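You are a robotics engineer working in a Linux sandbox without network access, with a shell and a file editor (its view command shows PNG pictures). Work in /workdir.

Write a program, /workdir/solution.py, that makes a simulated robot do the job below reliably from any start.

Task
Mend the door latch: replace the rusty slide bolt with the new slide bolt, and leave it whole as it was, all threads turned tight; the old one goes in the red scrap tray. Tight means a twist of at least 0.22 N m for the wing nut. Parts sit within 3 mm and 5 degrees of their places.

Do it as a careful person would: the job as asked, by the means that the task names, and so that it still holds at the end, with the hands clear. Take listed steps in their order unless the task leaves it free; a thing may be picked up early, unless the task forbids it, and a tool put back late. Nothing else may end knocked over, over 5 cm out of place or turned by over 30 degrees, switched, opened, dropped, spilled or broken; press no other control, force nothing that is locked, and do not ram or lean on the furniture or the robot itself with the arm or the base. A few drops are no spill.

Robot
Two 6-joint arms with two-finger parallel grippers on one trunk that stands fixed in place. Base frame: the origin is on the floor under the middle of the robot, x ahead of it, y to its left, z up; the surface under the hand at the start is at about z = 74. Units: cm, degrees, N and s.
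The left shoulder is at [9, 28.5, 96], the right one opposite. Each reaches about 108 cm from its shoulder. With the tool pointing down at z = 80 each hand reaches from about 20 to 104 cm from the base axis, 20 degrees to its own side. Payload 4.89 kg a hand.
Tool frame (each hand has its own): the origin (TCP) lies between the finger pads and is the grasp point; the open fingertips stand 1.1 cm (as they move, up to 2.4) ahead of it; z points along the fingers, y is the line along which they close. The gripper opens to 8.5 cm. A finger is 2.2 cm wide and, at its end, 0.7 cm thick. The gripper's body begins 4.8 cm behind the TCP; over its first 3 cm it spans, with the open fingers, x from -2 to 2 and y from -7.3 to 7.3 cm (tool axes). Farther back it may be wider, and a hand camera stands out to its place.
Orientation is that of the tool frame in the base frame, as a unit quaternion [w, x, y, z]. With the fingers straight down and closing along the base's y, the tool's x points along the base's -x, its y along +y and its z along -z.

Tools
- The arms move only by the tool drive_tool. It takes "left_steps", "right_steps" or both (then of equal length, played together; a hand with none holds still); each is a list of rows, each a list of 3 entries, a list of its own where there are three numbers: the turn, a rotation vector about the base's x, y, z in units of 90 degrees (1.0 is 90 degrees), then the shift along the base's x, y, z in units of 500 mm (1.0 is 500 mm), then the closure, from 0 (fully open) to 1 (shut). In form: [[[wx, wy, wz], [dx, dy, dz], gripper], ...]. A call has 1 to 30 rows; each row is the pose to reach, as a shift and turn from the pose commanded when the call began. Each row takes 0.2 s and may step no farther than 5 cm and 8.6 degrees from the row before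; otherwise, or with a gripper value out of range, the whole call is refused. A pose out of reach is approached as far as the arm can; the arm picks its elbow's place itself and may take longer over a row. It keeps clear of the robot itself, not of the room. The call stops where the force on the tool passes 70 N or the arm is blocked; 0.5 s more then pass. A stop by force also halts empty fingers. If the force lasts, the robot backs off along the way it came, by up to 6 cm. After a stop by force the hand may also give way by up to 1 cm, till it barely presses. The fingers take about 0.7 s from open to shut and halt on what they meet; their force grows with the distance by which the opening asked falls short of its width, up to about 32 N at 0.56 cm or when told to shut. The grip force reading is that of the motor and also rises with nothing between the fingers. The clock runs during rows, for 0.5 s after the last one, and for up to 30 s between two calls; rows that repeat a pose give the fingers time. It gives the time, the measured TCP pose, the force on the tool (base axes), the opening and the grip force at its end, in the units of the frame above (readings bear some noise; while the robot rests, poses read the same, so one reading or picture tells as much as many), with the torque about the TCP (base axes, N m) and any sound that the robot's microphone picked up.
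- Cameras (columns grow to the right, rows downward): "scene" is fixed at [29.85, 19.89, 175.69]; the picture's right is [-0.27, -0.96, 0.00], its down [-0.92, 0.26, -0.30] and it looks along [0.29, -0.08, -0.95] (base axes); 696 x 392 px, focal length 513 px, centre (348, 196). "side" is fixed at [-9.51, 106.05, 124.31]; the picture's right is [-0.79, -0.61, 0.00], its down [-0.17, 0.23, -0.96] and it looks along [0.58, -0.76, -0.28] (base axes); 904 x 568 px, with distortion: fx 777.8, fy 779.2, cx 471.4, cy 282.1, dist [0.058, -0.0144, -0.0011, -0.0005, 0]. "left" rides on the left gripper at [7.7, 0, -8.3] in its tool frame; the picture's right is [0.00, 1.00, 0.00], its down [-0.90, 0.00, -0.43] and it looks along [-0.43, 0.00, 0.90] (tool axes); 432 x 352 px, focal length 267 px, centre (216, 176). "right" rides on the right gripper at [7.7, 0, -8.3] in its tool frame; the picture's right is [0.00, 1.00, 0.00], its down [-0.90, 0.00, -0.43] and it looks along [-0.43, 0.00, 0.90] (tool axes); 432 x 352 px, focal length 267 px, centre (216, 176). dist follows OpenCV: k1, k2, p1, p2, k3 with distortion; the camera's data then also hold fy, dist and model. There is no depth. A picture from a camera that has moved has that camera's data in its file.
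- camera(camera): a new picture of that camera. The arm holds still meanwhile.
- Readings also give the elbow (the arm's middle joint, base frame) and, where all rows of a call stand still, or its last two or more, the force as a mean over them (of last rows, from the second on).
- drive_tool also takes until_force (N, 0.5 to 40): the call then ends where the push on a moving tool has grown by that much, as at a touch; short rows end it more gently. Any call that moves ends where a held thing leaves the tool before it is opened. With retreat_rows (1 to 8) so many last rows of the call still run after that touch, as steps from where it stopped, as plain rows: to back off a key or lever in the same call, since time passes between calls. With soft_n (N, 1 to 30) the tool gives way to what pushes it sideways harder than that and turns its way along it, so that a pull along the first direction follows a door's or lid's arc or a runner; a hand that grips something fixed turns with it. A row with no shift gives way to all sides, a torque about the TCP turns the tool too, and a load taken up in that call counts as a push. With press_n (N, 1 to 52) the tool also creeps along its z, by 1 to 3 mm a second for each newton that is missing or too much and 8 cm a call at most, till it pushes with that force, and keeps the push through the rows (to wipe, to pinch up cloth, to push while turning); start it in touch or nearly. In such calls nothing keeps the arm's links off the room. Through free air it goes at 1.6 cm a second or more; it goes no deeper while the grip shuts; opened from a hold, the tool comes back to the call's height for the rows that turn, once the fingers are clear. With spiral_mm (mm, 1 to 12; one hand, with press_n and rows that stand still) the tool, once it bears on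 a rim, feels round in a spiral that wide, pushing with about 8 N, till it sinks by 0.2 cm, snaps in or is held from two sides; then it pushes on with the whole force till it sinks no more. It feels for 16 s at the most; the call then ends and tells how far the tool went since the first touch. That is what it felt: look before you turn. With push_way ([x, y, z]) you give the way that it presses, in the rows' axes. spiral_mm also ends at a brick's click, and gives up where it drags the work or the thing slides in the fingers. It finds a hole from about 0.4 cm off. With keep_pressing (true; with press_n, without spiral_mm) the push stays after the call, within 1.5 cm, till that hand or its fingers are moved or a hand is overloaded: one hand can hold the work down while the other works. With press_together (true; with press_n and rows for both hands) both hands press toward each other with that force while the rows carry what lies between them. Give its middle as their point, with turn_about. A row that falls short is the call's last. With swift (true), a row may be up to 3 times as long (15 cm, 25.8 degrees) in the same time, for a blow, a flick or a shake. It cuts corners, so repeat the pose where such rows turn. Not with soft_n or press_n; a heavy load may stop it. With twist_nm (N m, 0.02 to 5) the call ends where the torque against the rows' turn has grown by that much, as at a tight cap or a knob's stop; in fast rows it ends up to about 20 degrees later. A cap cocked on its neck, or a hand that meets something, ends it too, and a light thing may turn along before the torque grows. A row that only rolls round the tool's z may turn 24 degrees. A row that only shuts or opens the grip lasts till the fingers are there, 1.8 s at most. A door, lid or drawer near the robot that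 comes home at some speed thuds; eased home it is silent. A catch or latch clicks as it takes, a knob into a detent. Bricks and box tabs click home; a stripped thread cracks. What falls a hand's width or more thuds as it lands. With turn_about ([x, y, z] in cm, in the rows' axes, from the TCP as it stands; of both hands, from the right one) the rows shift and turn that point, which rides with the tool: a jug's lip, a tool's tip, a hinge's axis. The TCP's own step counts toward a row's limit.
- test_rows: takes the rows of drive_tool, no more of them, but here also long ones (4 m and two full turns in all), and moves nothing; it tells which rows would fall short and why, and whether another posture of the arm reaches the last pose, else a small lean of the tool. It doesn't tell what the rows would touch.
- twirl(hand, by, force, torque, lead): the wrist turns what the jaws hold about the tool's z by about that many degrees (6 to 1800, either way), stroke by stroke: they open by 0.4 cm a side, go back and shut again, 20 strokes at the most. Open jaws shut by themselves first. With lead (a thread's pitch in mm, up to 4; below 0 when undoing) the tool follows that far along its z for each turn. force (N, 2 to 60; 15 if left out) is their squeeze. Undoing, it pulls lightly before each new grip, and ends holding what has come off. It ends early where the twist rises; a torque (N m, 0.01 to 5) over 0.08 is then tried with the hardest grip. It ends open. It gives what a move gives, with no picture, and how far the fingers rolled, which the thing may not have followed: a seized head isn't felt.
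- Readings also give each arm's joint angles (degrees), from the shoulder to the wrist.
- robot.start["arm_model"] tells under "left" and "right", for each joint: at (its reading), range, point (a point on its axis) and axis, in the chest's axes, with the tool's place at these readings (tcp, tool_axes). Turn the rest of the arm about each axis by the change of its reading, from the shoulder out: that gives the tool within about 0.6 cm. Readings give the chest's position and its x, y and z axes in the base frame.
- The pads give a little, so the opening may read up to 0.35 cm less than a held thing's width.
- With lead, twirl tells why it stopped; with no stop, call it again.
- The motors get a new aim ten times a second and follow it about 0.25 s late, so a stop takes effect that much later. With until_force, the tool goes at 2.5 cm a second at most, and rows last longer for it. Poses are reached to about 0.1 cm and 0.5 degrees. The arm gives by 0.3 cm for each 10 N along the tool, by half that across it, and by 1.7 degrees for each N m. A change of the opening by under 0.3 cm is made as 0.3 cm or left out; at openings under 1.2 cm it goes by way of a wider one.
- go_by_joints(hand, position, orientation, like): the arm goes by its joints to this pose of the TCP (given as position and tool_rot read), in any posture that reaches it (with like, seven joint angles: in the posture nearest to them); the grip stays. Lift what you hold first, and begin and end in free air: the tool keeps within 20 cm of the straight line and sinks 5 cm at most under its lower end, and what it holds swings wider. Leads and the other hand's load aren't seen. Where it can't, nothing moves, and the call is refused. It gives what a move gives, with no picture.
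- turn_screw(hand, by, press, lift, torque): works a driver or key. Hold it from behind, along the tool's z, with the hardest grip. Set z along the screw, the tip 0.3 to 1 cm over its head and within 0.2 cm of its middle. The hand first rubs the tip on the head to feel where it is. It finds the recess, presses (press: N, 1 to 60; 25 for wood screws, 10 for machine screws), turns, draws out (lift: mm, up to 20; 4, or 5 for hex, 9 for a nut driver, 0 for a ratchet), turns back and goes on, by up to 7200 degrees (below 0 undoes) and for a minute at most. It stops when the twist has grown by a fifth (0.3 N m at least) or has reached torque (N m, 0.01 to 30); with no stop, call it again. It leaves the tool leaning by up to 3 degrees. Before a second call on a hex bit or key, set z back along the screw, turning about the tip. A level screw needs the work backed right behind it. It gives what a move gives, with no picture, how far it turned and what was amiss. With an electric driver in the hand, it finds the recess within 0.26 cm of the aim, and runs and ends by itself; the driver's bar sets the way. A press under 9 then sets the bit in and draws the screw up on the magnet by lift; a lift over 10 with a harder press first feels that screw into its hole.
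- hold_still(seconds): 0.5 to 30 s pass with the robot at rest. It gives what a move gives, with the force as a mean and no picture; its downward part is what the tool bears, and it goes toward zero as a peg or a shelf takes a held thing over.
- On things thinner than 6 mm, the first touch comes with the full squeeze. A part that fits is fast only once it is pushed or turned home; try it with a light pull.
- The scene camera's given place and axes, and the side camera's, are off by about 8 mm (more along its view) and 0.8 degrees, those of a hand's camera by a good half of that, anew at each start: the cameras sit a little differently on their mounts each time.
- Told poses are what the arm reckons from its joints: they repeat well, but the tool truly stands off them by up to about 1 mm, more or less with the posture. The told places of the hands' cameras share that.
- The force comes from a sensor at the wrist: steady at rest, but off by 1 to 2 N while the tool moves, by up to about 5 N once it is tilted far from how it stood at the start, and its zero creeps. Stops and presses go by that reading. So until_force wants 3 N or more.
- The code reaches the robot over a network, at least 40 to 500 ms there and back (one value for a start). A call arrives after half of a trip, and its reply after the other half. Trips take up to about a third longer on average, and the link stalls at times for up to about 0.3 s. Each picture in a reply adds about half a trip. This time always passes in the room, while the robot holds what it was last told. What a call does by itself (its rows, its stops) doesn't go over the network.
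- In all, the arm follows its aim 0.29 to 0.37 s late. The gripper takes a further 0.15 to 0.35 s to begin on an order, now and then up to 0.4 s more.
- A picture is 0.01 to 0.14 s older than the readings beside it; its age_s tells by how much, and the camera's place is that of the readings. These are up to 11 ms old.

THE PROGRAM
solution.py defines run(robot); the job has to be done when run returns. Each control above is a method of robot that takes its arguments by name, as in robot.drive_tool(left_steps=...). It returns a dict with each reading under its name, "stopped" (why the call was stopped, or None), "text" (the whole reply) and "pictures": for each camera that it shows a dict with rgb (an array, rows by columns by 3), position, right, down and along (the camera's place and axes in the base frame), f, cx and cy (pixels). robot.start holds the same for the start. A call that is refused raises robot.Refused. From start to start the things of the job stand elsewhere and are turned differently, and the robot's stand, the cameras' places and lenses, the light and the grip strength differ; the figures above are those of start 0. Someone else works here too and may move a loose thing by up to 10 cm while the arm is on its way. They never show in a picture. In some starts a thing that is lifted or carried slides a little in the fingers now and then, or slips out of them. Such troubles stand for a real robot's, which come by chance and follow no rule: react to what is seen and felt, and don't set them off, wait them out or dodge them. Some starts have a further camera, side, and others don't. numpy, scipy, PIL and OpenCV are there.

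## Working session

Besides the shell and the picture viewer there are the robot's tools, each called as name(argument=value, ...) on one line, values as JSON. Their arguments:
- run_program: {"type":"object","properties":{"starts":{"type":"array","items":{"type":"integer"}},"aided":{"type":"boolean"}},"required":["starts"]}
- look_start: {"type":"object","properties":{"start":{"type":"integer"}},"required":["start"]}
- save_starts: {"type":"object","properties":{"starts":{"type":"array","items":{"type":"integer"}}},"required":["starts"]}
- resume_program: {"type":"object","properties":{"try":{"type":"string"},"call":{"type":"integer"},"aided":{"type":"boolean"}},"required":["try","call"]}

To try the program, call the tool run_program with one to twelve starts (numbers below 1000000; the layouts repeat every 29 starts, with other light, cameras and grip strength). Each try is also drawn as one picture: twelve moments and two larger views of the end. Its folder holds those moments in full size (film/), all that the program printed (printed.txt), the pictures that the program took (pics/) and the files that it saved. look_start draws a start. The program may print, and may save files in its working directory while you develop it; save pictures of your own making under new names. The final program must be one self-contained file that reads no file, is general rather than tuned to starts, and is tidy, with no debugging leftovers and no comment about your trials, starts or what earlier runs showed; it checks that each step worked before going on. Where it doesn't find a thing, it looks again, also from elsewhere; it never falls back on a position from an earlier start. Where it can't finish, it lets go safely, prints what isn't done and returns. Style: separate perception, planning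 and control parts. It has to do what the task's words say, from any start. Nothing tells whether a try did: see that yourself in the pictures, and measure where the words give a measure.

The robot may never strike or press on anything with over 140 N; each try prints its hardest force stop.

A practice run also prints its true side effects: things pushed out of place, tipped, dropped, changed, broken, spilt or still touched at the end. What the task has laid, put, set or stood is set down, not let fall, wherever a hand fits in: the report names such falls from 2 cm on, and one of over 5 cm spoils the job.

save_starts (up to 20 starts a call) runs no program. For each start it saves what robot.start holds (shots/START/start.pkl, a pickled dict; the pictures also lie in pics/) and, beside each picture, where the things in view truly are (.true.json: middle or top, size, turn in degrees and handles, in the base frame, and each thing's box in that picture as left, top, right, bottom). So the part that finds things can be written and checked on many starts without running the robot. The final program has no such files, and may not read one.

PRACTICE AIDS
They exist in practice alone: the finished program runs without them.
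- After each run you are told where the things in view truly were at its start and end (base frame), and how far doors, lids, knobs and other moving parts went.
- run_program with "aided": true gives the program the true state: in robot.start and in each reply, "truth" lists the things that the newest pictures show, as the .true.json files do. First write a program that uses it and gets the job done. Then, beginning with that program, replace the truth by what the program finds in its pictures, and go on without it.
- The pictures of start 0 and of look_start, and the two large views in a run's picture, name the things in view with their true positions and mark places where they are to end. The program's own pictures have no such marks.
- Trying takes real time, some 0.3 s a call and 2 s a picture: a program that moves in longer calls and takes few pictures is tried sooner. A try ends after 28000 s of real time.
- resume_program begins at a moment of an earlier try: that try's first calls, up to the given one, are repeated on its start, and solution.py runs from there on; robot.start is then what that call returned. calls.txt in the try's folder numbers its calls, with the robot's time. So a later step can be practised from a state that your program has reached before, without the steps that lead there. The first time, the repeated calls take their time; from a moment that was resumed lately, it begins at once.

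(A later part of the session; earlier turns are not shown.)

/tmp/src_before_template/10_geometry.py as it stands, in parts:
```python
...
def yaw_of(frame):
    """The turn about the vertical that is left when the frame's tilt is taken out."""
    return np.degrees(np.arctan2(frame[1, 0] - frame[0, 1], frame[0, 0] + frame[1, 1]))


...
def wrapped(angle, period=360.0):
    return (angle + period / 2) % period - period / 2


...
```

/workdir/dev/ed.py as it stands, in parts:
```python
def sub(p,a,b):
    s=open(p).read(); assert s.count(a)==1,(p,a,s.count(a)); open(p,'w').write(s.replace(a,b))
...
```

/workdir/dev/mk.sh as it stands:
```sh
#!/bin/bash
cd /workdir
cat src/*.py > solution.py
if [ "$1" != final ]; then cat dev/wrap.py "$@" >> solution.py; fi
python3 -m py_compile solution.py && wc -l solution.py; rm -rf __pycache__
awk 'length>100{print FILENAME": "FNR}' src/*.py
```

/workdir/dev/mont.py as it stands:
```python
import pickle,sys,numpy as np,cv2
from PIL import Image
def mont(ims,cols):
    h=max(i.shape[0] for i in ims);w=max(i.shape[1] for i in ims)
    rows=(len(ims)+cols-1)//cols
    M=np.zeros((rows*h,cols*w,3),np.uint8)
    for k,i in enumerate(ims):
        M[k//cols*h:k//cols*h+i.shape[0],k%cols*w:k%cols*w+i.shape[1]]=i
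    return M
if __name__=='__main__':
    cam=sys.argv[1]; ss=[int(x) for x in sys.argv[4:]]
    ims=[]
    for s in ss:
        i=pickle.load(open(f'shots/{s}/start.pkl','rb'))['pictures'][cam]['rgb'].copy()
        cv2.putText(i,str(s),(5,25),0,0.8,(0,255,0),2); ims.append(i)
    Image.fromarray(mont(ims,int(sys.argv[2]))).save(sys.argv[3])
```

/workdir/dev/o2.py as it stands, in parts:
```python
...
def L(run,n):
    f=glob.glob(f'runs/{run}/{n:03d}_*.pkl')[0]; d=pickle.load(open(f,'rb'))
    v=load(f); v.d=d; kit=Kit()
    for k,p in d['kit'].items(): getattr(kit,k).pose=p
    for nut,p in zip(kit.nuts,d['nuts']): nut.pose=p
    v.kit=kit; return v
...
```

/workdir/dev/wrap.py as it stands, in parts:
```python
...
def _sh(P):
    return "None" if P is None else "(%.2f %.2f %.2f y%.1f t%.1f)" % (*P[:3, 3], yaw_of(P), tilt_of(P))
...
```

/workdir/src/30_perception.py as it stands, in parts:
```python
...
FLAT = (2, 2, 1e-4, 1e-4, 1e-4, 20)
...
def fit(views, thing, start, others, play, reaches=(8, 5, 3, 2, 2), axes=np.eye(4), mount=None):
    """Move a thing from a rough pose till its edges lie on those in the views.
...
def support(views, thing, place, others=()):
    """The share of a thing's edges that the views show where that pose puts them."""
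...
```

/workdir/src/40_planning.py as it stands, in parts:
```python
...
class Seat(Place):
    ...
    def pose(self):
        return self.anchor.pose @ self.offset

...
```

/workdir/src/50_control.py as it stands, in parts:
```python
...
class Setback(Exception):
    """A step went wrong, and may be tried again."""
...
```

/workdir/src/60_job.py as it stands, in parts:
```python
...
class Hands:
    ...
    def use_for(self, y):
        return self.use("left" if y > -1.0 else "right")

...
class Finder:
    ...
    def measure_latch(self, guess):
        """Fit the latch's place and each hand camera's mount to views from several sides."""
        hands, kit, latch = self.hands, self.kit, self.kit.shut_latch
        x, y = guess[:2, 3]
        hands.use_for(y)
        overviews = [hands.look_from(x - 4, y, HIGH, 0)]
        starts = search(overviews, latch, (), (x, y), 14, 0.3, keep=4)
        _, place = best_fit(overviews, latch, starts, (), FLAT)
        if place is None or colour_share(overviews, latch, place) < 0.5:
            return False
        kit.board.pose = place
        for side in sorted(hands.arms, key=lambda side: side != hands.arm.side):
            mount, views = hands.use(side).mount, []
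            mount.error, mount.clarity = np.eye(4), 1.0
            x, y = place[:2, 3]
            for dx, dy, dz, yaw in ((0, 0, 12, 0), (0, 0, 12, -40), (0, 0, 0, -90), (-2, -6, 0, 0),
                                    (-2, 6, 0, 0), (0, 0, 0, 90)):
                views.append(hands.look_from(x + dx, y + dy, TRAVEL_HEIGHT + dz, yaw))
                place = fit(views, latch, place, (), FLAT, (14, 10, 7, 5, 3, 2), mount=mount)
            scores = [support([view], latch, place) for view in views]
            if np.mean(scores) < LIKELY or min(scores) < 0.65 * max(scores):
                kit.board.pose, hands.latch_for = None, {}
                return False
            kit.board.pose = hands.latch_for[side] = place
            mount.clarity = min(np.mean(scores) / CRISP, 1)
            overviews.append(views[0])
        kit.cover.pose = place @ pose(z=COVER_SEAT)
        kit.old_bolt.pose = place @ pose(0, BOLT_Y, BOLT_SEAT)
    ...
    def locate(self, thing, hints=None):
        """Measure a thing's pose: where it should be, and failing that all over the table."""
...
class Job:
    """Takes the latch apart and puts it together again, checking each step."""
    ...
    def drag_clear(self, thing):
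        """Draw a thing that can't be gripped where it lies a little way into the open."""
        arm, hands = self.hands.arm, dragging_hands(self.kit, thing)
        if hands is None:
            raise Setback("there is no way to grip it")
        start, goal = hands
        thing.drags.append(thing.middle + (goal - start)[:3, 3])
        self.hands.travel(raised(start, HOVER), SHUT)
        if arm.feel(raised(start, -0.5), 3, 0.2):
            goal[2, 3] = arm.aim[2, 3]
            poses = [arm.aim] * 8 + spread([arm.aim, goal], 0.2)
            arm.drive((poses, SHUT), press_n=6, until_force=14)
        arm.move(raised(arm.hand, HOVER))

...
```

```bash
cd /workdir; grep -v '^\[[0-9 ]*\]      ' runs/022_start378/log.txt | sed -n 1,110p | cut -c1-220
```

```text
[3 5]    pic 001_hints_s.pkl
[3 5] hints latch ['(75.20 -5.61 74.00 y0.3 t0.0)', '(75.21 -5.64 74.00 y-179.7 t0.0)', '(75.78 -6.03 74.00 y14.4 t0.0)'] cpu 1.2
[6 10]    pic 002_measure_latch_r.pkl
[6 10] fits   latch n4 0.49 (74.57 -4.97 74.00 y-179.6 t0.0) cpu 0.1
[9 12]    pic 003_measure_latch_r.pkl
[12 14]    pic 004_measure_latch_r.pkl
[15 17]    pic 005_measure_latch_r.pkl
[18 20]    pic 006_measure_latch_r.pkl
[21 22]    pic 007_measure_latch_r.pkl
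[24 26]    pic 008_measure_latch_r.pkl
[28 34]    pic 009_measure_latch_l.pkl
[31 36]    pic 010_measure_latch_l.pkl
[34 39]    pic 011_measure_latch_l.pkl
[37 42]    pic 012_measure_latch_l.pkl
[40 44]    pic 013_measure_latch_l.pkl
[43 48]    pic 014_measure_latch_l.pkl
[43 48] fits   leaflet n8 0.98 (87.59 -1.67 74.00 y0.6 t0.0) cpu 0.1
[43 48] leaflet_pose (87.59 -1.67 74.00 y0.6 t0.0) cpu 0.7
[43 48] measure_latch True {'right': '(74.56 -5.07 74.00 y179.9 t0.0) c0.87', 'left': '(74.48 -4.97 74.00 y-180.0 t0.0) c0.86'} cpu 2.0
[45 53]    pic 015_hints_s.pkl
[45 53] hints scrap tray ['(76.40 -32.91 74.00 y0.4 t0.0)', '(76.30 -32.82 74.00 y179.0 t0.0)', '(76.08 -32.59 74.00 y9.0 t0.0)'] cpu 1.0
[48 57]    pic 016_confirm_r.pkl
[51 60]    pic 017_confirm_r.pkl
[51 60] fits   scrap tray n1 0.00 None cpu 0.0
[51 60] fits   scrap tray n8 0.73 (75.52 -32.54 74.45 y-0.1 t1.2) cpu 0.1
[51 60] recognise scrap tray (75.69 -32.42 74.00 y0.0 t0.0) cpu 0.6
[51 60] locate scrap tray (75.69 -32.42 74.00 y0.0 t0.0) err [0.19 0.08 0.  ] yaw 0.0 truetilt 0.0 cpu 0.6
[53 64]    pic 018_hints_s.pkl
[53 64] hints new bolt ['(73.68 24.39 74.00 y12.8 t0.0)', '(73.72 24.35 74.00 y-167.1 t0.0)', '(74.13 -10.24 74.00 y-87.6 t0.0)'] cpu 0.4
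[56 68]    pic 019_confirm_l.pkl
[59 71]    pic 020_confirm_l.pkl
[59 71] fits   new bolt n1 0.77 (73.15 24.68 74.15 y12.6 t1.2) cpu 0.0
[59 71] recognise new bolt (73.12 24.89 74.00 y12.6 t0.0) cpu 0.0
[59 71] locate new bolt (73.12 24.89 74.00 y12.6 t0.0) err [ 0.02 -0.41  0.  ] yaw 0.6 truetilt 0.0 cpu 0.1
[64 78]    pic 021_confirm_r.pkl
[67 82]    pic 022_confirm_r.pkl
[67 82] fits   wing nut n1 0.83 (78.98 -5.08 77.73 y179.7 t0.6) cpu 0.0
[67 82] recognise wing nut (78.97 -5.08 77.72 y179.8 t0.0) cpu 0.1
[67 82] fits   latch n1 0.70 (74.58 -5.08 74.00 y179.9 t0.0) cpu 0.0
[67 82] locate wing nut (78.97 -5.08 77.72 y179.8 t0.0) err [ 0.07 -0.08 -0.02] yaw -0.2 truetilt 0.0 cpu 0.2
[67 82] plan Spot wing nut -> None cpu 0.1
[67 82] plan Spot wing nut -> None cpu 0.1
[72 94] drag_clear DRAG cpu 0.1
[78 101]    pic 023_confirm_r.pkl
[81 104]    pic 024_confirm_r.pkl
[81 104] fits   wing nut n1 0.73 (78.93 -5.09 77.87 y179.8 t0.6) cpu 0.0
[81 104] recognise wing nut (78.97 -5.06 77.72 y180.0 t0.0) cpu 0.1
[81 104] fits   latch n1 0.72 (74.55 -5.07 74.00 y-180.0 t0.0) cpu 0.0
[81 104] locate wing nut (78.97 -5.06 77.72 y180.0 t0.0) err [ 0.07 -0.06 -0.02] yaw -0.0 truetilt 0.0 cpu 0.2
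[81 104] plan Spot wing nut -> None cpu 0.0
[81 104] plan Spot wing nut -> None cpu 0.1
[85 115] drag_clear DRAG cpu 0.1
[91 121]    pic 025_confirm_r.pkl
[94 124]    pic 026_confirm_r.pkl
[94 124] fits   wing nut n1 0.78 (78.96 -5.04 77.73 y-179.9 t0.4) cpu 0.0
[94 124] recognise wing nut (78.96 -5.04 77.72 y180.0 t0.0) cpu 0.1
[94 124] fits   latch n1 0.70 (74.57 -5.06 74.00 y179.9 t0.0) cpu 0.0
[94 124] locate wing nut (78.96 -5.04 77.72 y180.0 t0.0) err [ 0.06 -0.04 -0.02] yaw -0.0 truetilt 0.0 cpu 0.2
[94 124] plan Spot wing nut -> None cpu 0.0
[94 124] plan Spot wing nut -> None cpu 0.1
[98 137] drag_clear DRAG cpu 0.1
[104 143]    pic 027_confirm_r.pkl
[107 146]    pic 028_confirm_r.pkl
[107 146] fits   wing nut n1 0.78 (78.93 -5.07 77.79 y179.9 t0.5) cpu 0.0
[107 146] recognise wing nut (78.94 -5.06 77.72 y180.0 t0.0) cpu 0.1
[107 146] fits   latch n1 0.72 (74.53 -5.08 74.00 y-179.9 t0.0) cpu 0.0
[107 146] locate wing nut (78.94 -5.06 77.72 y180.0 t0.0) err [ 0.04 -0.06 -0.02] yaw -0.0 truetilt 0.0 cpu 0.2
[107 146] plan Spot wing nut -> None cpu 0.0
[107 146] plan Spot wing nut -> None cpu 0.1
[112 160] drag_clear DRAG cpu 0.1
[118 168]    pic 029_confirm_r.pkl
[121 170]    pic 030_confirm_r.pkl
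[121 170] fits   wing nut n1 0.74 (78.94 -5.06 77.86 y-180.0 t0.2) cpu 0.0
[121 170] recognise wing nut (78.98 -5.06 77.72 y-179.7 t0.0) cpu 0.1
[121 170] fits   latch n1 0.71 (74.57 -5.05 74.00 y180.0 t0.0) cpu 0.0
[121 170] locate wing nut (78.98 -5.06 77.72 y-179.7 t0.0) err [ 0.08 -0.06 -0.02] yaw 0.3 truetilt 0.0 cpu 0.1
[121 170] plan Spot wing nut -> None cpu 0.0
[121 170] plan Spot wing nut -> None cpu 0.1
[125 183] drag_clear DRAG cpu 0.1
[131 189]    pic 031_confirm_r.pkl
[134 192]    pic 032_confirm_r.pkl
[134 192] fits   wing nut n1 0.82 (78.98 -5.05 77.76 y179.8 t0.6) cpu 0.0
[134 192] recognise wing nut (78.97 -5.06 77.72 y179.8 t0.0) cpu 0.1
[134 192] fits   latch n1 0.72 (74.61 -5.06 74.00 y179.9 t0.0) cpu 0.0
[134 192] locate wing nut (78.97 -5.06 77.72 y179.8 t0.0) err [ 0.07 -0.06 -0.02] yaw -0.2 truetilt 0.0 cpu 0.1
[134 192] plan Spot wing nut -> None cpu 0.0
[134 192] plan Spot wing nut -> None cpu 0.1
[138 204] drag_clear DRAG cpu 0.1
[144 211]    pic 033_confirm_r.pkl
[147 214]    pic 034_confirm_r.pkl
[147 214] fits   wing nut n1 0.75 (78.96 -5.08 77.81 y-179.9 t1.0) cpu 0.0
[147 214] recognise wing nut (78.97 -5.08 77.72 y-179.9 t0.0) cpu 0.1
[147 214] fits   latch n1 0.71 (74.57 -5.09 74.00 y-180.0 t0.0) cpu 0.0
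[147 214] locate wing nut (78.97 -5.08 77.72 y-179.9 t0.0) err [ 0.07 -0.08 -0.02] yaw 0.1 truetilt 0.0 cpu 0.2
[147 214] plan Spot wing nut -> None cpu 0.0
[147 214] plan Spot wing nut -> None cpu 0.1
[150 223] drag_clear DRAG cpu 0.1
[156 229]    pic 035_confirm_r.pkl
[159 232]    pic 036_confirm_r.pkl
[159 232] fits   wing nut n1 0.80 (78.97 -5.07 77.76 y179.8 t0.7) cpu 0.0
[159 232] recognise wing nut (78.96 -5.07 77.72 y179.8 t0.0) cpu 0.1
[159 232] fits   latch n1 0.69 (74.59 -5.07 74.00 y180.0 t0.0) cpu 0.0
[159 232] locate wing nut (78.96 -5.07 77.72 y179.8 t0.0) err [ 0.06 -0.07 -0.02] yaw -0.2 truetilt 0.0 cpu 0.2
[159 232] plan Spot wing nut -> None cpu 0.0
[159 232] plan Spot wing nut -> None cpu 0.1
[164 246] drag_clear DRAG cpu 0.1
[170 250]    pic 037_confirm_r.pkl
[173 253]    pic 038_confirm_r.pkl
[173 253] fits   wing nut n1 0.74 (78.96 -5.06 77.77 y179.9 t0.4) cpu 0.0
[173 253] recognise wing nut (78.97 -5.05 77.72 y179.9 t0.0) cpu 0.1
```

```bash
cd /workdir; python3 dev/tb.py 022 | cut -c1-420
```

```text
== runs/022_start377

 * [126 253] @(71,17,3.5 t92) g1.1/t36 !put:SLIP @(50,7,0.0 t0) OK 59
 * [176 332] @(69,3,3.6 t15) g0.3/t0 @(48,-4,0.0 t0) OK 58
 * [223 410] @(66,3,3.1 t86) DRAG @(65,2,3.1 t91) DRAG @(66,2,3.2 t90) DRAG @(65,4,3.1 t89) g1.1/t26 @(48,-4,0.0 t0) OK 187
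 * [327 617] @(64,14,3.7 t0) g1.67/t0 @(48,-4,0.0 t0) OK 47
 * [368 684] @(64,2,3.7 t122) DRAG @(63,2,3.2 t84) g1.2/t29 !pick:MISS @(63,2,3.2 t90) g1.9/t89 @(48,-4,0.9 t88) g1.1/t36 @(48,-4,0.0 t0) OK 153
 * [470 859] @(65,5,3.7 t0) g1.67/t0 @(48,-4,0.0 t0) OK 55
== runs/022_start378

== runs/022_start379

 * [125 225] @(56,9,0.0 t0) OK 15
 * [149 256] @(66,14,5.0 t123) g4.1/t65 @(48,-3,1.2 t120) g4.1/t29 @(48,-4,0.0 t0) OK 93
 * [220 367] @(67,2,2.8 t30) g0.3/t0 @(48,-4,0.0 t0) OK 52
 * [267 436] @(67,2,2.3 t2) g0.3/t0 @(48,-4,0.0 t0) OK 54
 * [315 510] @(74,22,3.1 t89) g1.1/t20 @(48,-4,0.0 t0) OK 61
 * [362 590] @(67,3,3.2 t90) DRAG @(64,2,3.2 t92) g1.9/t90 @(47,-4,0.9 t98) g1.1/t33 @(48,-4,0.0 t0) OK 221
 * [514 830] @(65,3,3.2 t87) DRAG @(65,4,3.4 t88 E0.3) g1.2/t24 !pick:GONE @(65,4,3.3 t87 E0.3) g1.2/t32 @(48,-4,0.0 t0) OK 112
== runs/022_start380

 * [140 248] @(70,-1,3.7 t0) g1.67/t0 @(53,-19,0.0 t0) OK 51
 * [187 316] @(70,2,3.1 t86) g1.2/t28 !put:SLIP @(70,2,3.2 t87) g1.1/t42 !pick:MISS @(70,2,3.1 t88) g1.1/t40 @(53,-18,0.0 t0) OK 113
 * [279 451] @(69,-13,3.1 t59) g4.0/t0 @(52,-19,0.0 t0) OK 50
 * [326 518] @(71,-13,3.2 t88) g1.9/t89 @(54,-20,0.9 t88) g1.1/t36 @(52,-19,0.0 t0) OK 95
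 * [403 632] @(72,-14,3.3 t96) g4.1/t38 @(52,-19,0.0 t0) OK 56
 * [455 709] @(72,-8,4.6 t91) g1.1/t36 @(53,-19,0.0 t0) OK 52
 * [502 781] @(76,-15,3.2 t91) g4.1/t32 !pick:MISS @(76,-14,3.3 t93) g4.1/t35 @(52,-19,0.0 t0) OK 78
 * [566 878] @(78,-9,3.7 t0) g1.2/t10 @(53,-19,0.0 t0) OK 51
== runs/022_start381

 * [145 275] @(63,-14,3.1 t89) g1.9/t88 @(48,-19,0.8 t89) g1.1/t26 @(47,-19,0.0 t0) OK 102
 * [223 396] @(64,-13,3.3 t97) g1.2/t39 @(48,-19,0.0 t0) OK 50
 * [264 465] @(71,-6,4.5 t91) g4.0/t33 @(48,-19,0.0 t0) OK 57
 * [311 540] @(66,-14,2.6 t0 E0.3) g4.1/t0 @(48,-19,0.0 t0) OK 56
 * [359 615] @(65,-13,2.3 t2) g4.1/t0 @(48,-19,0.0 t0) OK 54
 * [407 689] @(66,-14,3.3 t96) g1.1/t120 @(48,-18,0.7 t90) g1.1/t17 @(48,-19,0.0 t0) OK 105
 * [480 814] @(67,-12,3.4 t99) DRAG @(65,-12,3.4 t99) DRAG @(67,-12,3.1 t92) DRAG @(67,-12,3.5 t100) DRAG @(67,-12,3.7 t122) DRAG @(66,-12,3.7 t122) DRAG @(66,-12,3.6 t122) DRAG @(65,-12,3.3 t92) g1.1/t34 !pick:MET @(65,-12,3.3 t88) g1.1/t29 !pick:MISS @(65,-11,3.3 t98) DRAG @(66,-12,3.6 t122) DRAG @(67,-12,3.2 t92) g1.2/t24 @(48,-19,0.0 t0) OK 401
== runs/022_start382

 * [126 222] @(71,-17,3.1 t76) g1.1/t15 @(52,-24,0.0 t0) OK 43
 * [167 284] @(75,-2,3.4 t0) g4.1/t0 @(53,-24,0.0 t0) OK 41
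 * [208 343] @(60,-14,0.8 t90) g1.1/t38 @(52,-23,0.0 t0) OK 50
 * [256 412] @(70,-17,3.0 t40) g0.3/t0 @(53,-24,0.0 t0) OK 47
 * [298 477] @(71,-18,2.4 t5) g4.1/t0 @(52,-24,0.0 t0) OK 55
 * [346 548] @(70,-8,3.9 t8) g1.67/t0 @(53,-24,0.0 t0) OK 41
 * [386 607] @(72,-17,3.2 t75) g1.1/t36 !put:SLIP @(56,-23,0.9 t93) g1.1/t19 @(52,-24,0.0 t0) OK 92
 * [460 716] @(73,-18,2.9 t43) g4.1/t0 @(53,-24,0.0 t0) OK 52
 * [508 785] @(71,-19,2.3 t2) g0.3/t0 @(53,-24,0.0 t0) OK 50
 * [555 850] @(72,-18,2.6 t0 E0.3) g0.3/t0 @(53,-24,0.0 t0) OK 42
 * [596 908] @(74,-20,4.5 t179) g1.6/t131 @(55,-22,0.8 t92) g1.1/t19 @(53,-24,0.0 t0) OK 98
== runs/022_start383

 * [126 273] @(67,-8,2.3 t7) g0.3/t0 @(47,-14,0.0 t0) OK 65
 * [174 358] @(66,-7,2.3 t3) g0.3/t0 @(48,-14,0.0 t0) OK 65
 * [222 443] @(67,4,3.7 t0) g0.3/t0 @(48,-14,0.0 t0) OK 63
 * [269 529] @(71,-9,4.1 t100) g0.3/t14 @(48,-14,0.0 t0) OK 74
 * [317 626] @(67,3,3.7 t0) g1.67/t0 @(48,-14,0.0 t0) OK 64
 * [364 712] @(66,-8,3.1 t59) g1.2/t10 @(48,-14,0.0 t0) OK 67
 * [417 806] @(62,-7,3.7 t91) g1.1/t15 @(48,-14,0.0 t0) OK 68
 * [464 896] @(65,-8,2.3 t1) g0.3/t0 @(48,-14,0.0 t0) OK 68
== runs/022_start384

 * [125 224] @(69,-5,3.2 t91) g4.1/t56 !put:SLIP @(69,-5,3.2 t91) g4.1/t56 !put:SLIP @(69,-3,3.3 t92) DRAG @(69,-6,3.1 t90) g4.0/t45 !put:it is stuck @(69,-6,3.1 t90) g4.0/t45 !put:it is stuck @(69,-6,3.1 t90) g4.1/t54 !put:SLIP @(69,-5,3.1 t85) DRAG @(69,-5,3.7 t123) DRAG @(70,-5,3.6 t122) DRAG @(71,-2,3.1 t89) DRAG @(72,-2,3.0 t81) DRAG @(74,-2,3.0 t90) g1.2/t25 @(47,-9,0.0 t0) OK 384
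 * [418 624] @(72,12,3.0 t44) g0.3/t0 @(48,-9,0.0 t0) OK 53
 * [465 695] @(67,-2,3.1 t91) DRAG @(65,-2,3.3 t93) DRAG @(66,-3,3.2 t94) DRAG @(65,-3,3.1 t88) DRAG @(65,-3,3.2 t90) DRAG @(65,-2,3.2 t90) DRAG @(65,-3,3.1 t90) DRAG @(65,-3,3.2 t90) DRAG @(66,-1,3.1 t86) DRAG @(66,-2,3.1 t86) DRAG @(65,-1,3.1 t90) DRAG @(66,-3,3.1 t88) DRAG @(66,-3,3.1 t85) DRAG @(65,-2,3.3 t92) DRAG @(65,-2,3.2 t90) DRAG @(66,-1,2.9 t79) DRAG @(66,-3,3.2 t90) g4.1/t32 !put:it is stuck @(66,-3,3.1 
== runs/022_start385

 * [126 236] @(70,4,3.7 t0) g0.3/t0 @(48,-9,0.0 t0) OK 53
 * [175 306] @(64,4,5.0 t123) g4.0/t122 @(48,-9,1.3 t123) g4.1/t41 @(47,-9,0.0 t0) OK 77
 * [238 401] @(70,-2,3.4 t0) g0.3/t0 @(48,-9,0.0 t0) OK 43
 * [279 462] @(64,-3,2.3 t0) g0.3/t0 @(47,-9,0.0 t0) OK 53
 * [326 533] @(72,-2,3.1 t90) DRAG @(74,-2,3.1 t87) DRAG @(73,-1,2.3 t82 E0.6) DRAG @(72,-1,3.1 t93) g1.1/t26 !pick:MISS @(72,-2,3.1 t89) DRAG @(72,-2,3.2 t89) DRAG @(72,-2,3.1 t89) DRAG @(74,-2,3.1 t89) g1.1/t48 !pick:MISS @(75,-2,3.3 t88) g4.0/t30 @(48,-9,0.0 t0) OK 329
 * [525 882] @(66,-2,3.1 t90) g1.2/t23 @(48,-9,0.0 t0) OK 57
== runs/022_start386

 * [126 246] @(69,-13,3.2 t89) g1.1/t27 @(53,-19,0.0 t0) OK 59
 * [176 327] @(62,-2,0.9 t90) g1.2/t23 @(53,-19,0.0 t0) OK 56
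 * [224 408] @(69,-12,3.2 t89) g1.2/t22 @(53,-19,0.0 t0) OK 56
 * [271 483] @(68,-13,2.7 t22) g0.3/t0 @(52,-19,0.0 t0) OK 54
 * [319 555] @(69,-15,3.2 t89) DRAG @(68,-13,2.9 t89) g1.9/t89 @(52,-19,1.0 t93) g1.1/t19 @(52,-19,0.0 t0) OK 139
 * [411 714] @(68,-7,3.7 t91) g1.1/t38 @(53,-19,0.0 t0) OK 57
 * [459 791] @(78,-13,2.4 t2) g0.3/t0 @(53,-19,0.0 t0) OK 56
 * [506 866] @(73,-5,3.7 t0) g0.3/t0 @(53,-19,0.0 t0) OK 52
== runs/022_start387

 * [165 312] @(74,-9,3.7 t0) g0.3/t0 @(48,-19,0.0 t0) OK 51
 * [205 384] @(67,-14,3.3 t101) DRAG @(65,-14,3.2 t93) DRAG @(65,-14,3.2 t94) g1.1/t36 @(48,-19,0.0 t0) OK 135
 * [282 538] @(65,3,2.4 t2) g4.1/t0 @(48,-19,0.0 t0) OK 48
 * [323 604] @(68,-5,4.6 t91) g3.9/t31 @(48,-19,0.0 t0) OK 62
 * [370 685] @(67,-13,3.2 t89) g4.1/t31 @(48,-19,0.0 t0) OK 63
 * [417 768] @(67,-12,3.2 t87) DRAG @(66,-12,3.2 t90) g4.1/t31 !put:SLIP @(67,-12,3.2 t86) g4.0/t32 !put:SLIP @(67,-11,3.3 t99) DRAG @(67,-12,3.5 t106) DRAG @(67,-11,3.2 t89) g4.1/t31 !put:SLIP @(67,-11,3.2 t91) g4.1/t42 !put:SLIP @(67,-11,3.1 t89) g1.2/t31 @(47,-19,0.0 t0) OK 317
== runs/022_start388

 * [233 381] @(75,6,3.7 t0) g1.67/t0 @(58,-4,0.0 t0) OK 41
 * [273 438] @(84,14,3.7 t0) g1.67/t0 @(58,-4,0.0 t0) OK 49
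 * [320 505] @(76,2,3.1 t85) g1.1/t26 @(58,-4,0.0 t0) OK 57
 * [374 581] @(72,-1,4.2 t155) g4.1/t82 @(58,-4,0.9 t92) g1.2/t23 @(58,-4,0.0 t0) OK 87
 * [445 687] @(84,2,2.3 t5) g0.3/t0 @(57,-4,0.0 t0) OK 50
 * [492 753] @(74,-0,2.3 t1) g0.3/t0 @(57,-4,0.0 t0) OK 50
```

```bash
cd /workdir; cat dev/o2.py; cat dev/ed.py; cat dev/pk.py; python3 dev/pk.py v/a.png 3 1.0 runs/022_start378/00[2-7]*.pkl
```

```text
# offline helpers for runs made with dev/wrap.py
exec(open('dev/off.py').read())
exec(open('src/40_planning.py').read())
NAMES = {"wing nut": "wing nut", "cover": "latch cover", "rusty bolt": "rusty slide bolt", "new bolt": "new slide bolt", "scrap tray": "red scrap tray"}
def L(run,n):
    f=glob.glob(f'runs/{run}/{n:03d}_*.pkl')[0]; d=pickle.load(open(f,'rb'))
    v=load(f); v.d=d; kit=Kit()
    for k,p in d['kit'].items(): getattr(kit,k).pose=p
    for nut,p in zip(kit.nuts,d['nuts']): nut.pose=p
    v.kit=kit; return v
def vs(v,thing,P):
    ts=[t for t in v.truth if t['name']==NAMES[thing.name] and 'centre' in t]
    if P is None or not ts: return 'none'
    mid=transform(P,thing.shape.middle); t=min(ts,key=lambda t:np.linalg.norm(mid-t['centre']))
    return 'err %s yaw %.1f tilt %.1f/%.1f'%(mid-t['centre'],wrapped(yaw_of(P)-t['yaw']-90,thing.period),tilt_of(P),t['tilt'])
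def sub(p,a,b):
    s=open(p).read(); assert s.count(a)==1,(p,a,s.count(a)); open(p,'w').write(s.replace(a,b))
def span(p,a,z,b):
    s=open(p).read(); assert s.count(a)==1,(p,a,s.count(a)); i=s.index(a); j=s.index(z,i) if z else len(s); open(p,'w').write(s[:i]+b+s[j:])
G,M,R,P,C,J=['src/'+f for f in '10_geometry.py 20_models.py 30_perception.py 40_planning.py 50_control.py 60_job.py'.split()]
import pickle,sys,numpy as np,cv2
from PIL import Image
sys.path.insert(0,'dev')
from mont import mont
# usage: pk.py out cols scale files...
ims=[]
for f in sys.argv[4:]:
    if f.endswith('.pkl'):
        d=pickle.load(open(f,'rb')); i=(list(d['pictures'].values())[0] if 'pictures' in d else d)['rgb']
    else: i=np.array(Image.open(f).convert('RGB'))
    sc=float(sys.argv[3]); i=cv2.resize(i,None,fx=sc,fy=sc,interpolation=cv2.INTER_CUBIC)
    cv2.putText(i,f.split('/')[-1][:-4],(5,20),0,0.6,(0,255,0),2); ims.append(i)
Image.fromarray(mont(ims,int(sys.argv[2]))).save(sys.argv[1])
```

View /workdir/v/a.png

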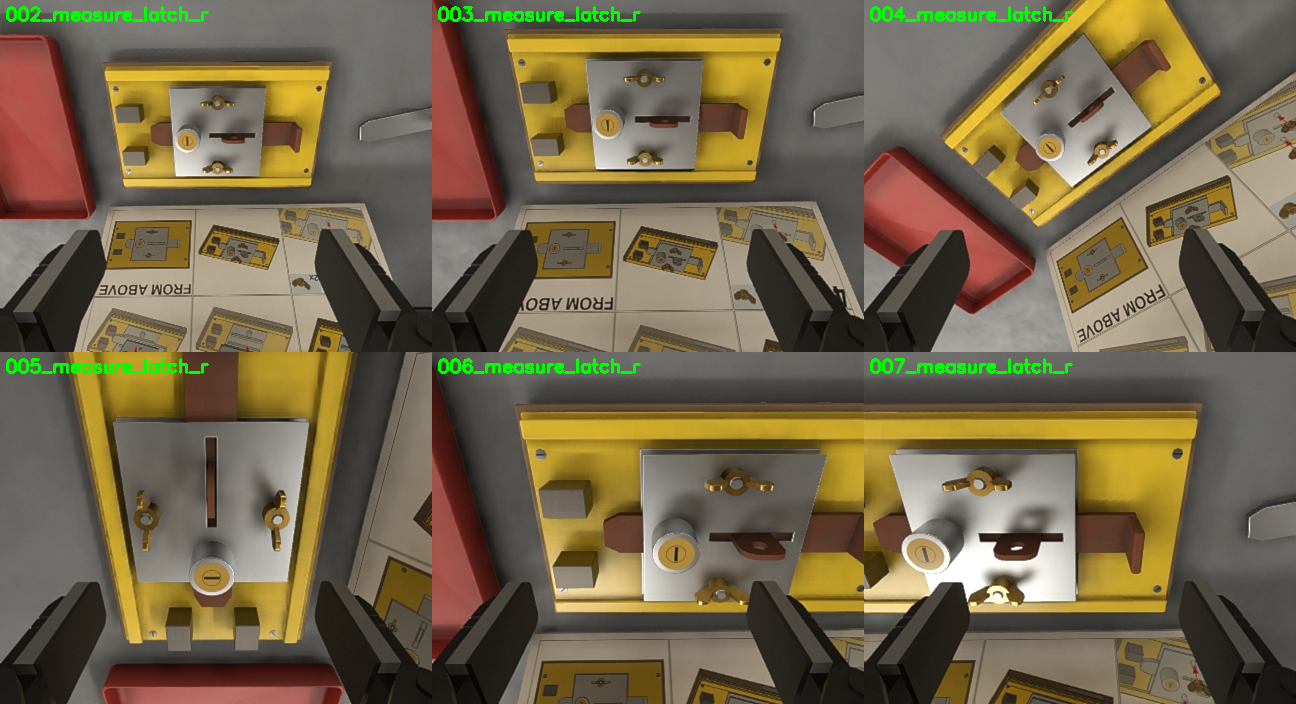

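```bash
cd /workdir; cat dev/off.py; cat > /tmp/t1.py <<'E'
exec(open('dev/o2.py').read())
import os
runs=sorted(glob.glob('runs/022_start*'))+sorted(glob.glob('runs/020_start*'))+sorted(glob.glob('runs/021_start*'))+sorted(glob.glob('runs/019_start*'))
for r in runs:
    run=r.split('/')[1]
    vs_=[L(run,n) for n in range(2,9)]
    kit=vs_[0].kit; latch=kit.shut_latch
    mount=vs_[0].mount
    for v in vs_: v.mount=mount
    mount.error=np.eye(4); mount.clarity=1
    b=vs_[1].d['kit']['board']; b=pose(*b[:3,3],wrapped(yaw_of(b),180))
    out=[]
    for flip in (0,180):
        mount.error=np.eye(4)
        place=b@pose(yaw=flip)
        p0=fit(vs_[:1],latch,place,(),FLAT); s0=support(vs_[:1],latch,p0)
        for k in range(2,8):
            place=fit(vs_[1:k],latch,place,(),FLAT,(14,10,7,5,3,2),mount=mount)
        out.append((s0,support(vs_[1:],latch,place),support(vs_[1:],latch,place@pose(yaw=180))))
    print(run,np.array(out).ravel())
E
python3 /tmp/t1.py
```

```text
import sys,pickle,glob,time,json,numpy as np,cv2
from PIL import Image
sys.path.insert(0,'dev')
from mont import mont
for f in sorted(glob.glob('src/[0-3]*.py')): exec(compile(open(f).read(),f,'exec'))
np.set_printoptions(precision=2,suppress=True,linewidth=200)
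def hand_of(st,side):
    q=st[side+'_tool_rot']; H=pose(*st[side+'_position']); H[:3,:3]=Rotation.from_quat([*q[1:],q[0]]).as_matrix()@np.diag([-1,1,-1]); return H
def load(f,mount=None):
    d=pickle.load(open(f,'rb')); side,p=list(d['pictures'].items())[0]
    if side=='scene': v=View(p)
    else:
        H=hand_of(d['state'],side); m=Mount(d['told'] if 'told' in d else inverse(H)@camera_pose(p))
        if d.get('mount') is not None: m.error=d['mount']
        m.clarity=d.get('clarity',1)
        v=View(p,mount or m,H,d['state'][side+'_width'])
    v.truth=d.get('truth'); v.name=f; return v
def true(v,name,shape):
    o=[]
    for t in v.truth:
        if t['name']==name and 'centre' in t: o.append(pose(*t['centre'],t['yaw']+90)@pose(*-shape.middle))
    return o
def show(P): return '(%.2f %.2f %.2f y%.1f t%.1f)'%(*P[:3,3],yaw_of(P),tilt_of(P))
def draw(v,items=(),sc=1.5,mask=True,label=None):
    im=cv2.resize(v.rgb.astype(np.uint8),None,fx=sc,fy=sc,interpolation=cv2.INTER_CUBIC)
    if mask:
        m=cv2.resize(v.free,im.shape[1::-1],interpolation=0); cs,_=cv2.findContours(m,cv2.RETR_LIST,cv2.CHAIN_APPROX_NONE); cv2.drawContours(im,cs,-1,(255,0,255),1)
    for th,P in items:
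        _,px,n,w=v.seen_edges(th,P,[])
        for a,b in zip(px,n):
            t=np.array([-b[1],b[0]])*1.5; cv2.line(im,tuple((((a-t+.5)*sc-.5)*16).astype(int)),tuple((((a+t+.5)*sc-.5)*16).astype(int)),(0,255,255),1,cv2.LINE_AA,4)
    cv2.putText(im,label or v.name.split('start')[-1][:-4],(5,18),0,0.55,(0,255,0),2)
    return im
def save(ims,cols,out='v/a.png'): Image.fromarray(mont(ims,cols)).save(out)
STARTS=[0,5,10,11,14,16,19,21,31,44]
def files(s,pat): return sorted(glob.glob(f'runs/010_start{s}/*{pat}*.pkl'))
def mounts(s):
    M=pickle.load(open('dev/mounts.pkl','rb')); o={}
    for side in 'lr': o[side]=Mount(); o[side].error=M[s,side][0]; o[side].latch=M[s,side][1]
    return o
def ld(s,pat,i=0):
    f=files(s,pat)[i]; return load(f,mounts(s).get(f[-5]))
def err(P,T,sym=360):
    return '[%.2f %.2f %.2f y%.1f t%.1f]'%(*(P[:3,3]-T[:3,3]),wrapped(yaw_of(P)-yaw_of(T),sym),tilt_of(P))
022_start377 [0.61 0.73 0.64 0.55 0.64 0.73]
022_start378 [0.5  0.76 0.66 0.49 0.66 0.76]
022_start379 [0.59 0.66 0.57 0.53 0.58 0.66]
022_start380 [0.81 0.76 0.66 0.73 0.66 0.76]
022_start381 [0.79 0.77 0.67 0.72 0.67 0.77]
022_start382 [0.79 0.76 0.66 0.71 0.66 0.76]
022_start383 [0.73 0.72 0.62 0.67 0.62 0.71]
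022_start384 [0.78 0.76 0.66 0.7  0.65 0.76]
022_start385 [0.79 0.76 0.66 0.71 0.66 0.76]
022_start386 [0.77 0.75 0.65 0.7  0.65 0.75]
022_start387 [0.77 0.74 0.64 0.69 0.64 0.74]
022_start388 [0.64 0.71 0.61 0.58 0.61 0.7 ]
020_start341 [0.62 0.62 0.54 0.57 0.54 0.62]
020_start354 [0.82 0.77 0.67 0.74 0.67 0.77]
020_start355 [0.72 0.69 0.6  0.66 0.6  0.68]
020_start356 [0.76 0.74 0.64 0.69 0.64 0.74]
020_start357 [0.79 0.77 0.67 0.72 0.67 0.77]
020_start358 [0.73 0.7  0.61 0.66 0.61 0.7 ]
020_start359 [0.69 0.68 0.59 0.62 0.59 0.68]
020_start360 [0.74 0.75 0.65 0.67 0.65 0.75]
020_start361 [0.66 0.75 0.65 0.6  0.65 0.75]
020_start362 [0.73 0.73 0.63 0.66 0.63 0.73]
020_start363 [0.69 0.69 0.6  0.64 0.6  0.69]
020_start364 [0.71 0.76 0.66 0.64 0.66 0.76]
021_start365 [0.74 0.72 0.63 0.67 0.63 0.72]
021_start366 [0.77 0.74 0.64 0.7  0.64 0.73]
021_start367 [0.69 0.73 0.63 0.62 0.63 0.72]
021_start368 [0.75 0.77 0.67 0.68 0.67 0.77]
021_start369 [0.64 0.71 0.61 0.58 0.61 0.71]
021_start370 [0.76 0.73 0.63 0.69 0.63 0.73]
021_start371 [0.5  0.62 0.54 0.47 0.54 0.62]
021_start372 [0.63 0.69 0.6  0.58 0.6  0.69]
021_start373 [0.63 0.75 0.65 0.57 0.65 0.75]
021_start374 [0.76 0.74 0.64 0.69 0.64 0.74]
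021_start375 [0.63 0.74 0.65 0.57 0.64 0.74]
021_start376 [0.48 0.69 0.59 0.45 0.59 0.69]
019_start335 [0.73 0.76 0.65 0.66 0.65 0.76]
019_start341 [0.63 0.62 0.54 0.57 0.54 0.62]
019_start344 [0.77 0.76 0.66 0.7  0.66 0.76]
019_start345 [0.68 0.68 0.6  0.62 0.6  0.68]
019_start346 [0.56 0.7  0.61 0.51 0.61 0.7 ]
019_start347 [0.76 0.73 0.64 0.68 0.64 0.73]
019_start348 [0.62 0.68 0.6  0.56 0.6  0.68]
019_start349 [0.79 0.77 0.67 0.71 0.67 0.77]
019_start350 [0.66 0.77 0.66 0.6  0.66 0.77]
019_start351 [0.82 0.77 0.67 0.74 0.67 0.77]
019_start352 [0.81 0.77 0.67 0.73 0.67 0.77]
019_start353 [0.58 0.66 0.58 0.53 0.58 0.66]
```

```bash
cd /workdir; python3 - <<'E'
exec(open('dev/ed.py').read())
sub(J,"""                place = fit(views, latch, place, (), FLAT, (14, 10, 7, 5, 3, 2), mount=mount)
""","""                place = max(place, place @ pose(yaw=180), key=lambda p: support(views, latch, p))
                place = fit(views, latch, place, (), FLAT, (14, 10, 7, 5, 3, 2), mount=mount)
""")
sub(J,'''        """Fit the latch's place and each hand camera's mount to views from several sides."""
''','''        """Fit the latch's place and each hand camera's mount to views from several sides.

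        The latch looks much the same when turned end for end, so each view weighs that anew.
        """
''')
sub(J,"""        if hands is None:
            raise Setback("there is no way to grip it")""","""        if hands is None or thing.on_stud:
            raise Setback("there is no way to grip it")""")
E
cat > dev/survey.py <<'E'


# ---- practice only: survey, and a look at each thing ----
def _looks(self):
    kit = self.kit
    for th in (kit.nuts[0], kit.cover, kit.old_bolt):
        self.hands.use_for(kit.board.pose[1, 3]); self.finder.locate(th)
    print("board", _sh(kit.board.pose), "leaflet", _sh(kit.leaflet.pose), "clar", [round(a.mount.clarity, 2) for a in self.hands.arms.values()])
Job.steps = lambda self: [("survey", self.finder.survey), ("looks", lambda: _looks(self))]
E
dev/mk.sh dev/survey.py
for r in 013 014 015 016 017 018 019; do python3 dev/sm.py $r 2>/dev/null | grep -E '==|slipped|locate wing nut.* t[1-9]' ; done | grep -B1 -A1 'slipped' | cut -c1-150 | head -120
```

```text
1832 solution.py
== runs/013_start109
    [271 494] put raised Setback('it slipped out of the fingers')
== runs/013_start111
    [116 222] put raised Setback('it slipped out of the fingers')
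    [132 242] locate wing nut (68.91 -1.66 79.06 y110.2 t140.9) err [ 0.13 -0.02  0.04] yaw 48.2 truetilt 141.0
--
== runs/013_start123
    [112 203] put raised Setback('it slipped out of the fingers')
    [135 239] put raised Setback('it slipped out of the fingers')
    [166 287] put raised Setback('it slipped out of the fingers')
    [230 384] put raised Setback('it slipped out of the fingers')
== runs/014_start123
== runs/015_start10
    [181 425] put raised Setback('it slipped out of the fingers')
== runs/015_start100
    [290 497] put raised Setback('it slipped out of the fingers')
== runs/015_start102
--
== runs/015_start111
    [392 701] put raised Setback('it slipped out of the fingers')
    [402 711] locate wing nut (70.30 -0.39 78.70 y-0.5 t54.0) err [ 0.19 -0.05  0.02] yaw -0.5 truetilt 55.0
--
== runs/016_start300
    [116 209] put raised Setback('it slipped in the fingers')
    [142 246] put raised Setback('it slipped in the fingers')
    [201 388] put raised Setback('it slipped in the fingers')
    [238 434] put raised Setback('it slipped in the fingers')
    [312 530] put raised Setback('it slipped in the fingers')
    [387 637] put raised Setback('it slipped in the fingers')
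    [481 778] put raised Setback('it slipped in the fingers')
== runs/016_start301
    [117 236] put raised Setback('it slipped in the fingers')
== runs/016_start302
    [115 204] put raised Setback('it slipped in the fingers')
== runs/016_start303
    [109 233] put raised Setback('it slipped in the fingers')
== runs/016_start304
    [116 215] put raised Setback('it slipped in the fingers')
    [180 368] put raised Setback('it slipped in the fingers')
    [240 452] put raised Setback('it slipped in the fingers')
    [314 558] put raised Setback('it slipped in the fingers')
    [437 736] put raised Setback('it slipped in the fingers')
== runs/016_start305
    [114 193] put raised Setback('it slipped in the fingers')
    [136 220] locate wing nut (60.95 -12.97 74.85 y-151.5 t87.4) err [ 0.08 -0.04  0.09] yaw 14.5 truetilt 90.0
--
== runs/016_start306
    [111 240] put raised Setback('it slipped in the fingers')
== runs/016_start307
    [102 192] put raised Setback('it slipped in the fingers')
    [167 328] put raised Setback('it slipped in the fingers')
== runs/016_start308
    [129 222] put raised Setback('it slipped in the fingers')
    [194 369] put raised Setback('it slipped in the fingers')
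== runs/016_start309
    [99 197] put raised Setback('it slipped in the fingers')
    [140 249] locate wing nut (64.01 -1.93 74.89 y102.6 t74.2) err [0.01 0.1  0.08] yaw 19.6 truetilt 70.0
--
== runs/016_start310
    [115 229] put raised Setback('it slipped in the fingers')
== runs/016_start311
    [101 193] put raised Setback('it slipped in the fingers')
    [195 380] put raised Setback('it slipped in the fingers')
    [232 426] put raised Setback('it slipped in the fingers')
    [285 493] put raised Setback('it slipped in the fingers')
    [360 586] put raised Setback('it slipped in the fingers')
    [421 665] put raised Setback('it slipped in the fingers')
    [489 753] put raised Setback('it slipped in the fingers')
    [505 769] locate wing nut (53.57 5.38 75.28 y3.3 t122.0) err [ 0.08 -0.07  0.02] yaw 0.3 truetilt 123.0
--
    [444 777] locate wing nut (79.02 -13.84 77.65 y175.1 t115.9) err [-0.04 -0.1   0.09] yaw 7.1 truetilt 116.0
    [453 792] put raised Setback('it slipped in the fingers')
    [471 819] locate wing nut (79.56 -15.58 77.16 y170.8 t89.5) err [-0.01 -0.09  0.07] yaw 18.8 truetilt 90.0
    [494 860] locate wing nut (60.79 -19.68 74.86 y130.0 t92.6) err [ 0.01 -0.    0.02] yaw 10.0 truetilt 90.0
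    [503 880] put raised Setback('it slipped in the fingers')
    [514 896] locate wing nut (60.59 -19.98 74.87 y131.9 t91.9) err [-0.01 -0.01  0.03] yaw 13.9 truetilt 90.0
    [523 914] put raised Setback('it slipped in the fingers')
== runs/017_start323
--
    [198 317] locate wing nut (59.35 -23.98 75.40 y-3.1 t120.9) err [0.04 0.05 0.15] yaw -1.1 truetilt 123.0
    [208 333] put raised Setback('it slipped in the fingers')
    [226 356] locate wing nut (53.88 -25.01 75.00 y-163.0 t99.3) err [0.13 0.06 0.02] yaw 24.0 truetilt 90.0
    [239 379] put raised Setback('it slipped in the fingers')
    [257 402] locate wing nut (62.49 -25.47 75.36 y63.1 t124.4) err [0.01 0.1  0.06] yaw 3.1 truetilt 123.0
    [318 444] locate wing nut (61.58 -23.99 75.28 y-2.1 t124.0) err [-0.04  0.1  -0.01] yaw -2.1 truetilt 123.0
    [327 458] put raised Setback('it slipped in the fingers')
    [345 481] locate wing nut (65.52 -24.16 75.07 y42.5 t102.9) err [0.17 0.14 0.03] yaw 24.5 truetilt 90.0
--
    [181 335] locate wing nut (65.68 -17.87 74.94 y88.5 t87.9) err [-0.01 -0.15  0.18] yaw 13.5 truetilt 90.0
    [191 354] put raised Setback('it slipped in the fingers')
    [209 380] locate wing nut (66.48 -19.92 75.01 y120.6 t93.4) err [-0.09 -0.2   0.15] yaw 15.6 truetilt 90.0
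--
    [401 714] locate wing nut (57.31 -0.55 74.84 y9.4 t88.5) err [ 0.08 -0.14  0.07] yaw -11.6 truetilt 90.0
    [411 735] put raised Setback('it slipped in the fingers')
    [429 761] locate wing nut (59.20 -15.00 75.26 y25.4 t118.0) err [-0.03 -0.16  0.06] yaw 4.4 truetilt 120.0
--
    [222 373] locate wing nut (55.40 -5.81 74.88 y130.8 t91.8) err [-0.02 -0.04  0.04] yaw 17.8 truetilt 90.0
    [231 387] put raised Setback('it slipped in the fingers')
    [287 465] locate wing nut (49.44 -8.39 74.88 y56.5 t94.8) err [ 0.08 -0.02 -0.01] yaw 14.5 truetilt 90.0
    [297 483] put raised Setback('it slipped in the fingers')
    [343 545] locate wing nut (83.22 1.14 74.79 y107.4 t90.2) err [ 0.03 -0.02 -0.01] yaw 17.4 truetilt 90.0
    [353 565] put raised Setback('it slipped in the fingers')
    [388 618] put raised Setback('it slipped in the fingers')
    [426 667] locate wing nut (56.45 -15.57 74.95 y135.1 t92.0) err [-0.04 -0.03  0.11] yaw 18.1 truetilt 90.0
    [435 680] put raised Setback('it slipped in the fingers')
    [452 704] locate wing nut (58.02 -17.56 74.87 y-4.5 t93.1) err [-0.01  0.01  0.02] yaw -18.5 truetilt 90.0
    [461 717] put raised Setback('it slipped in the fingers')
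    [499 768] locate wing nut (56.61 -4.61 74.90 y58.8 t96.6) err [ 0.07  0.04 -0.02] yaw 14.8 truetilt 90.0
    [508 782] put raised Setback('it slipped in the fingers')
    [553 838] locate wing nut (59.51 -9.65 74.54 y89.5 t33.9) err [ 0.03 -0.01  0.02] yaw 1.5 truetilt 35.0
    [563 859] put raised Setback('it slipped in the fingers')
    [599 908] locate wing nut (66.18 -13.09 77.15 y92.4 t81.2) err [ 0.01 -0.06  0.01] yaw -19.6 truetilt 79.0
--
== runs/017_start330
    [110 198] put raised Setback('it slipped in the fingers')
    [176 298] locate wing nut (66.06 4.30 74.86 y131.2 t91.9) err [ 0.07 -0.02  0.02] yaw -16.8 truetilt 90.0
--
    [214 316] locate wing nut (49.71 -7.89 76.25 y-92.3 t179.3) err [ 0.03 -0.09  0.09] yaw -16.3 truetilt 180.0
    [224 334] put raised Setback('it slipped in the fingers')
    [241 352] locate wing nut (52.36 -3.87 74.80 y-178.3 t88.0) err [-0.01 -0.03  0.04] yaw 14.7 truetilt 90.0
```

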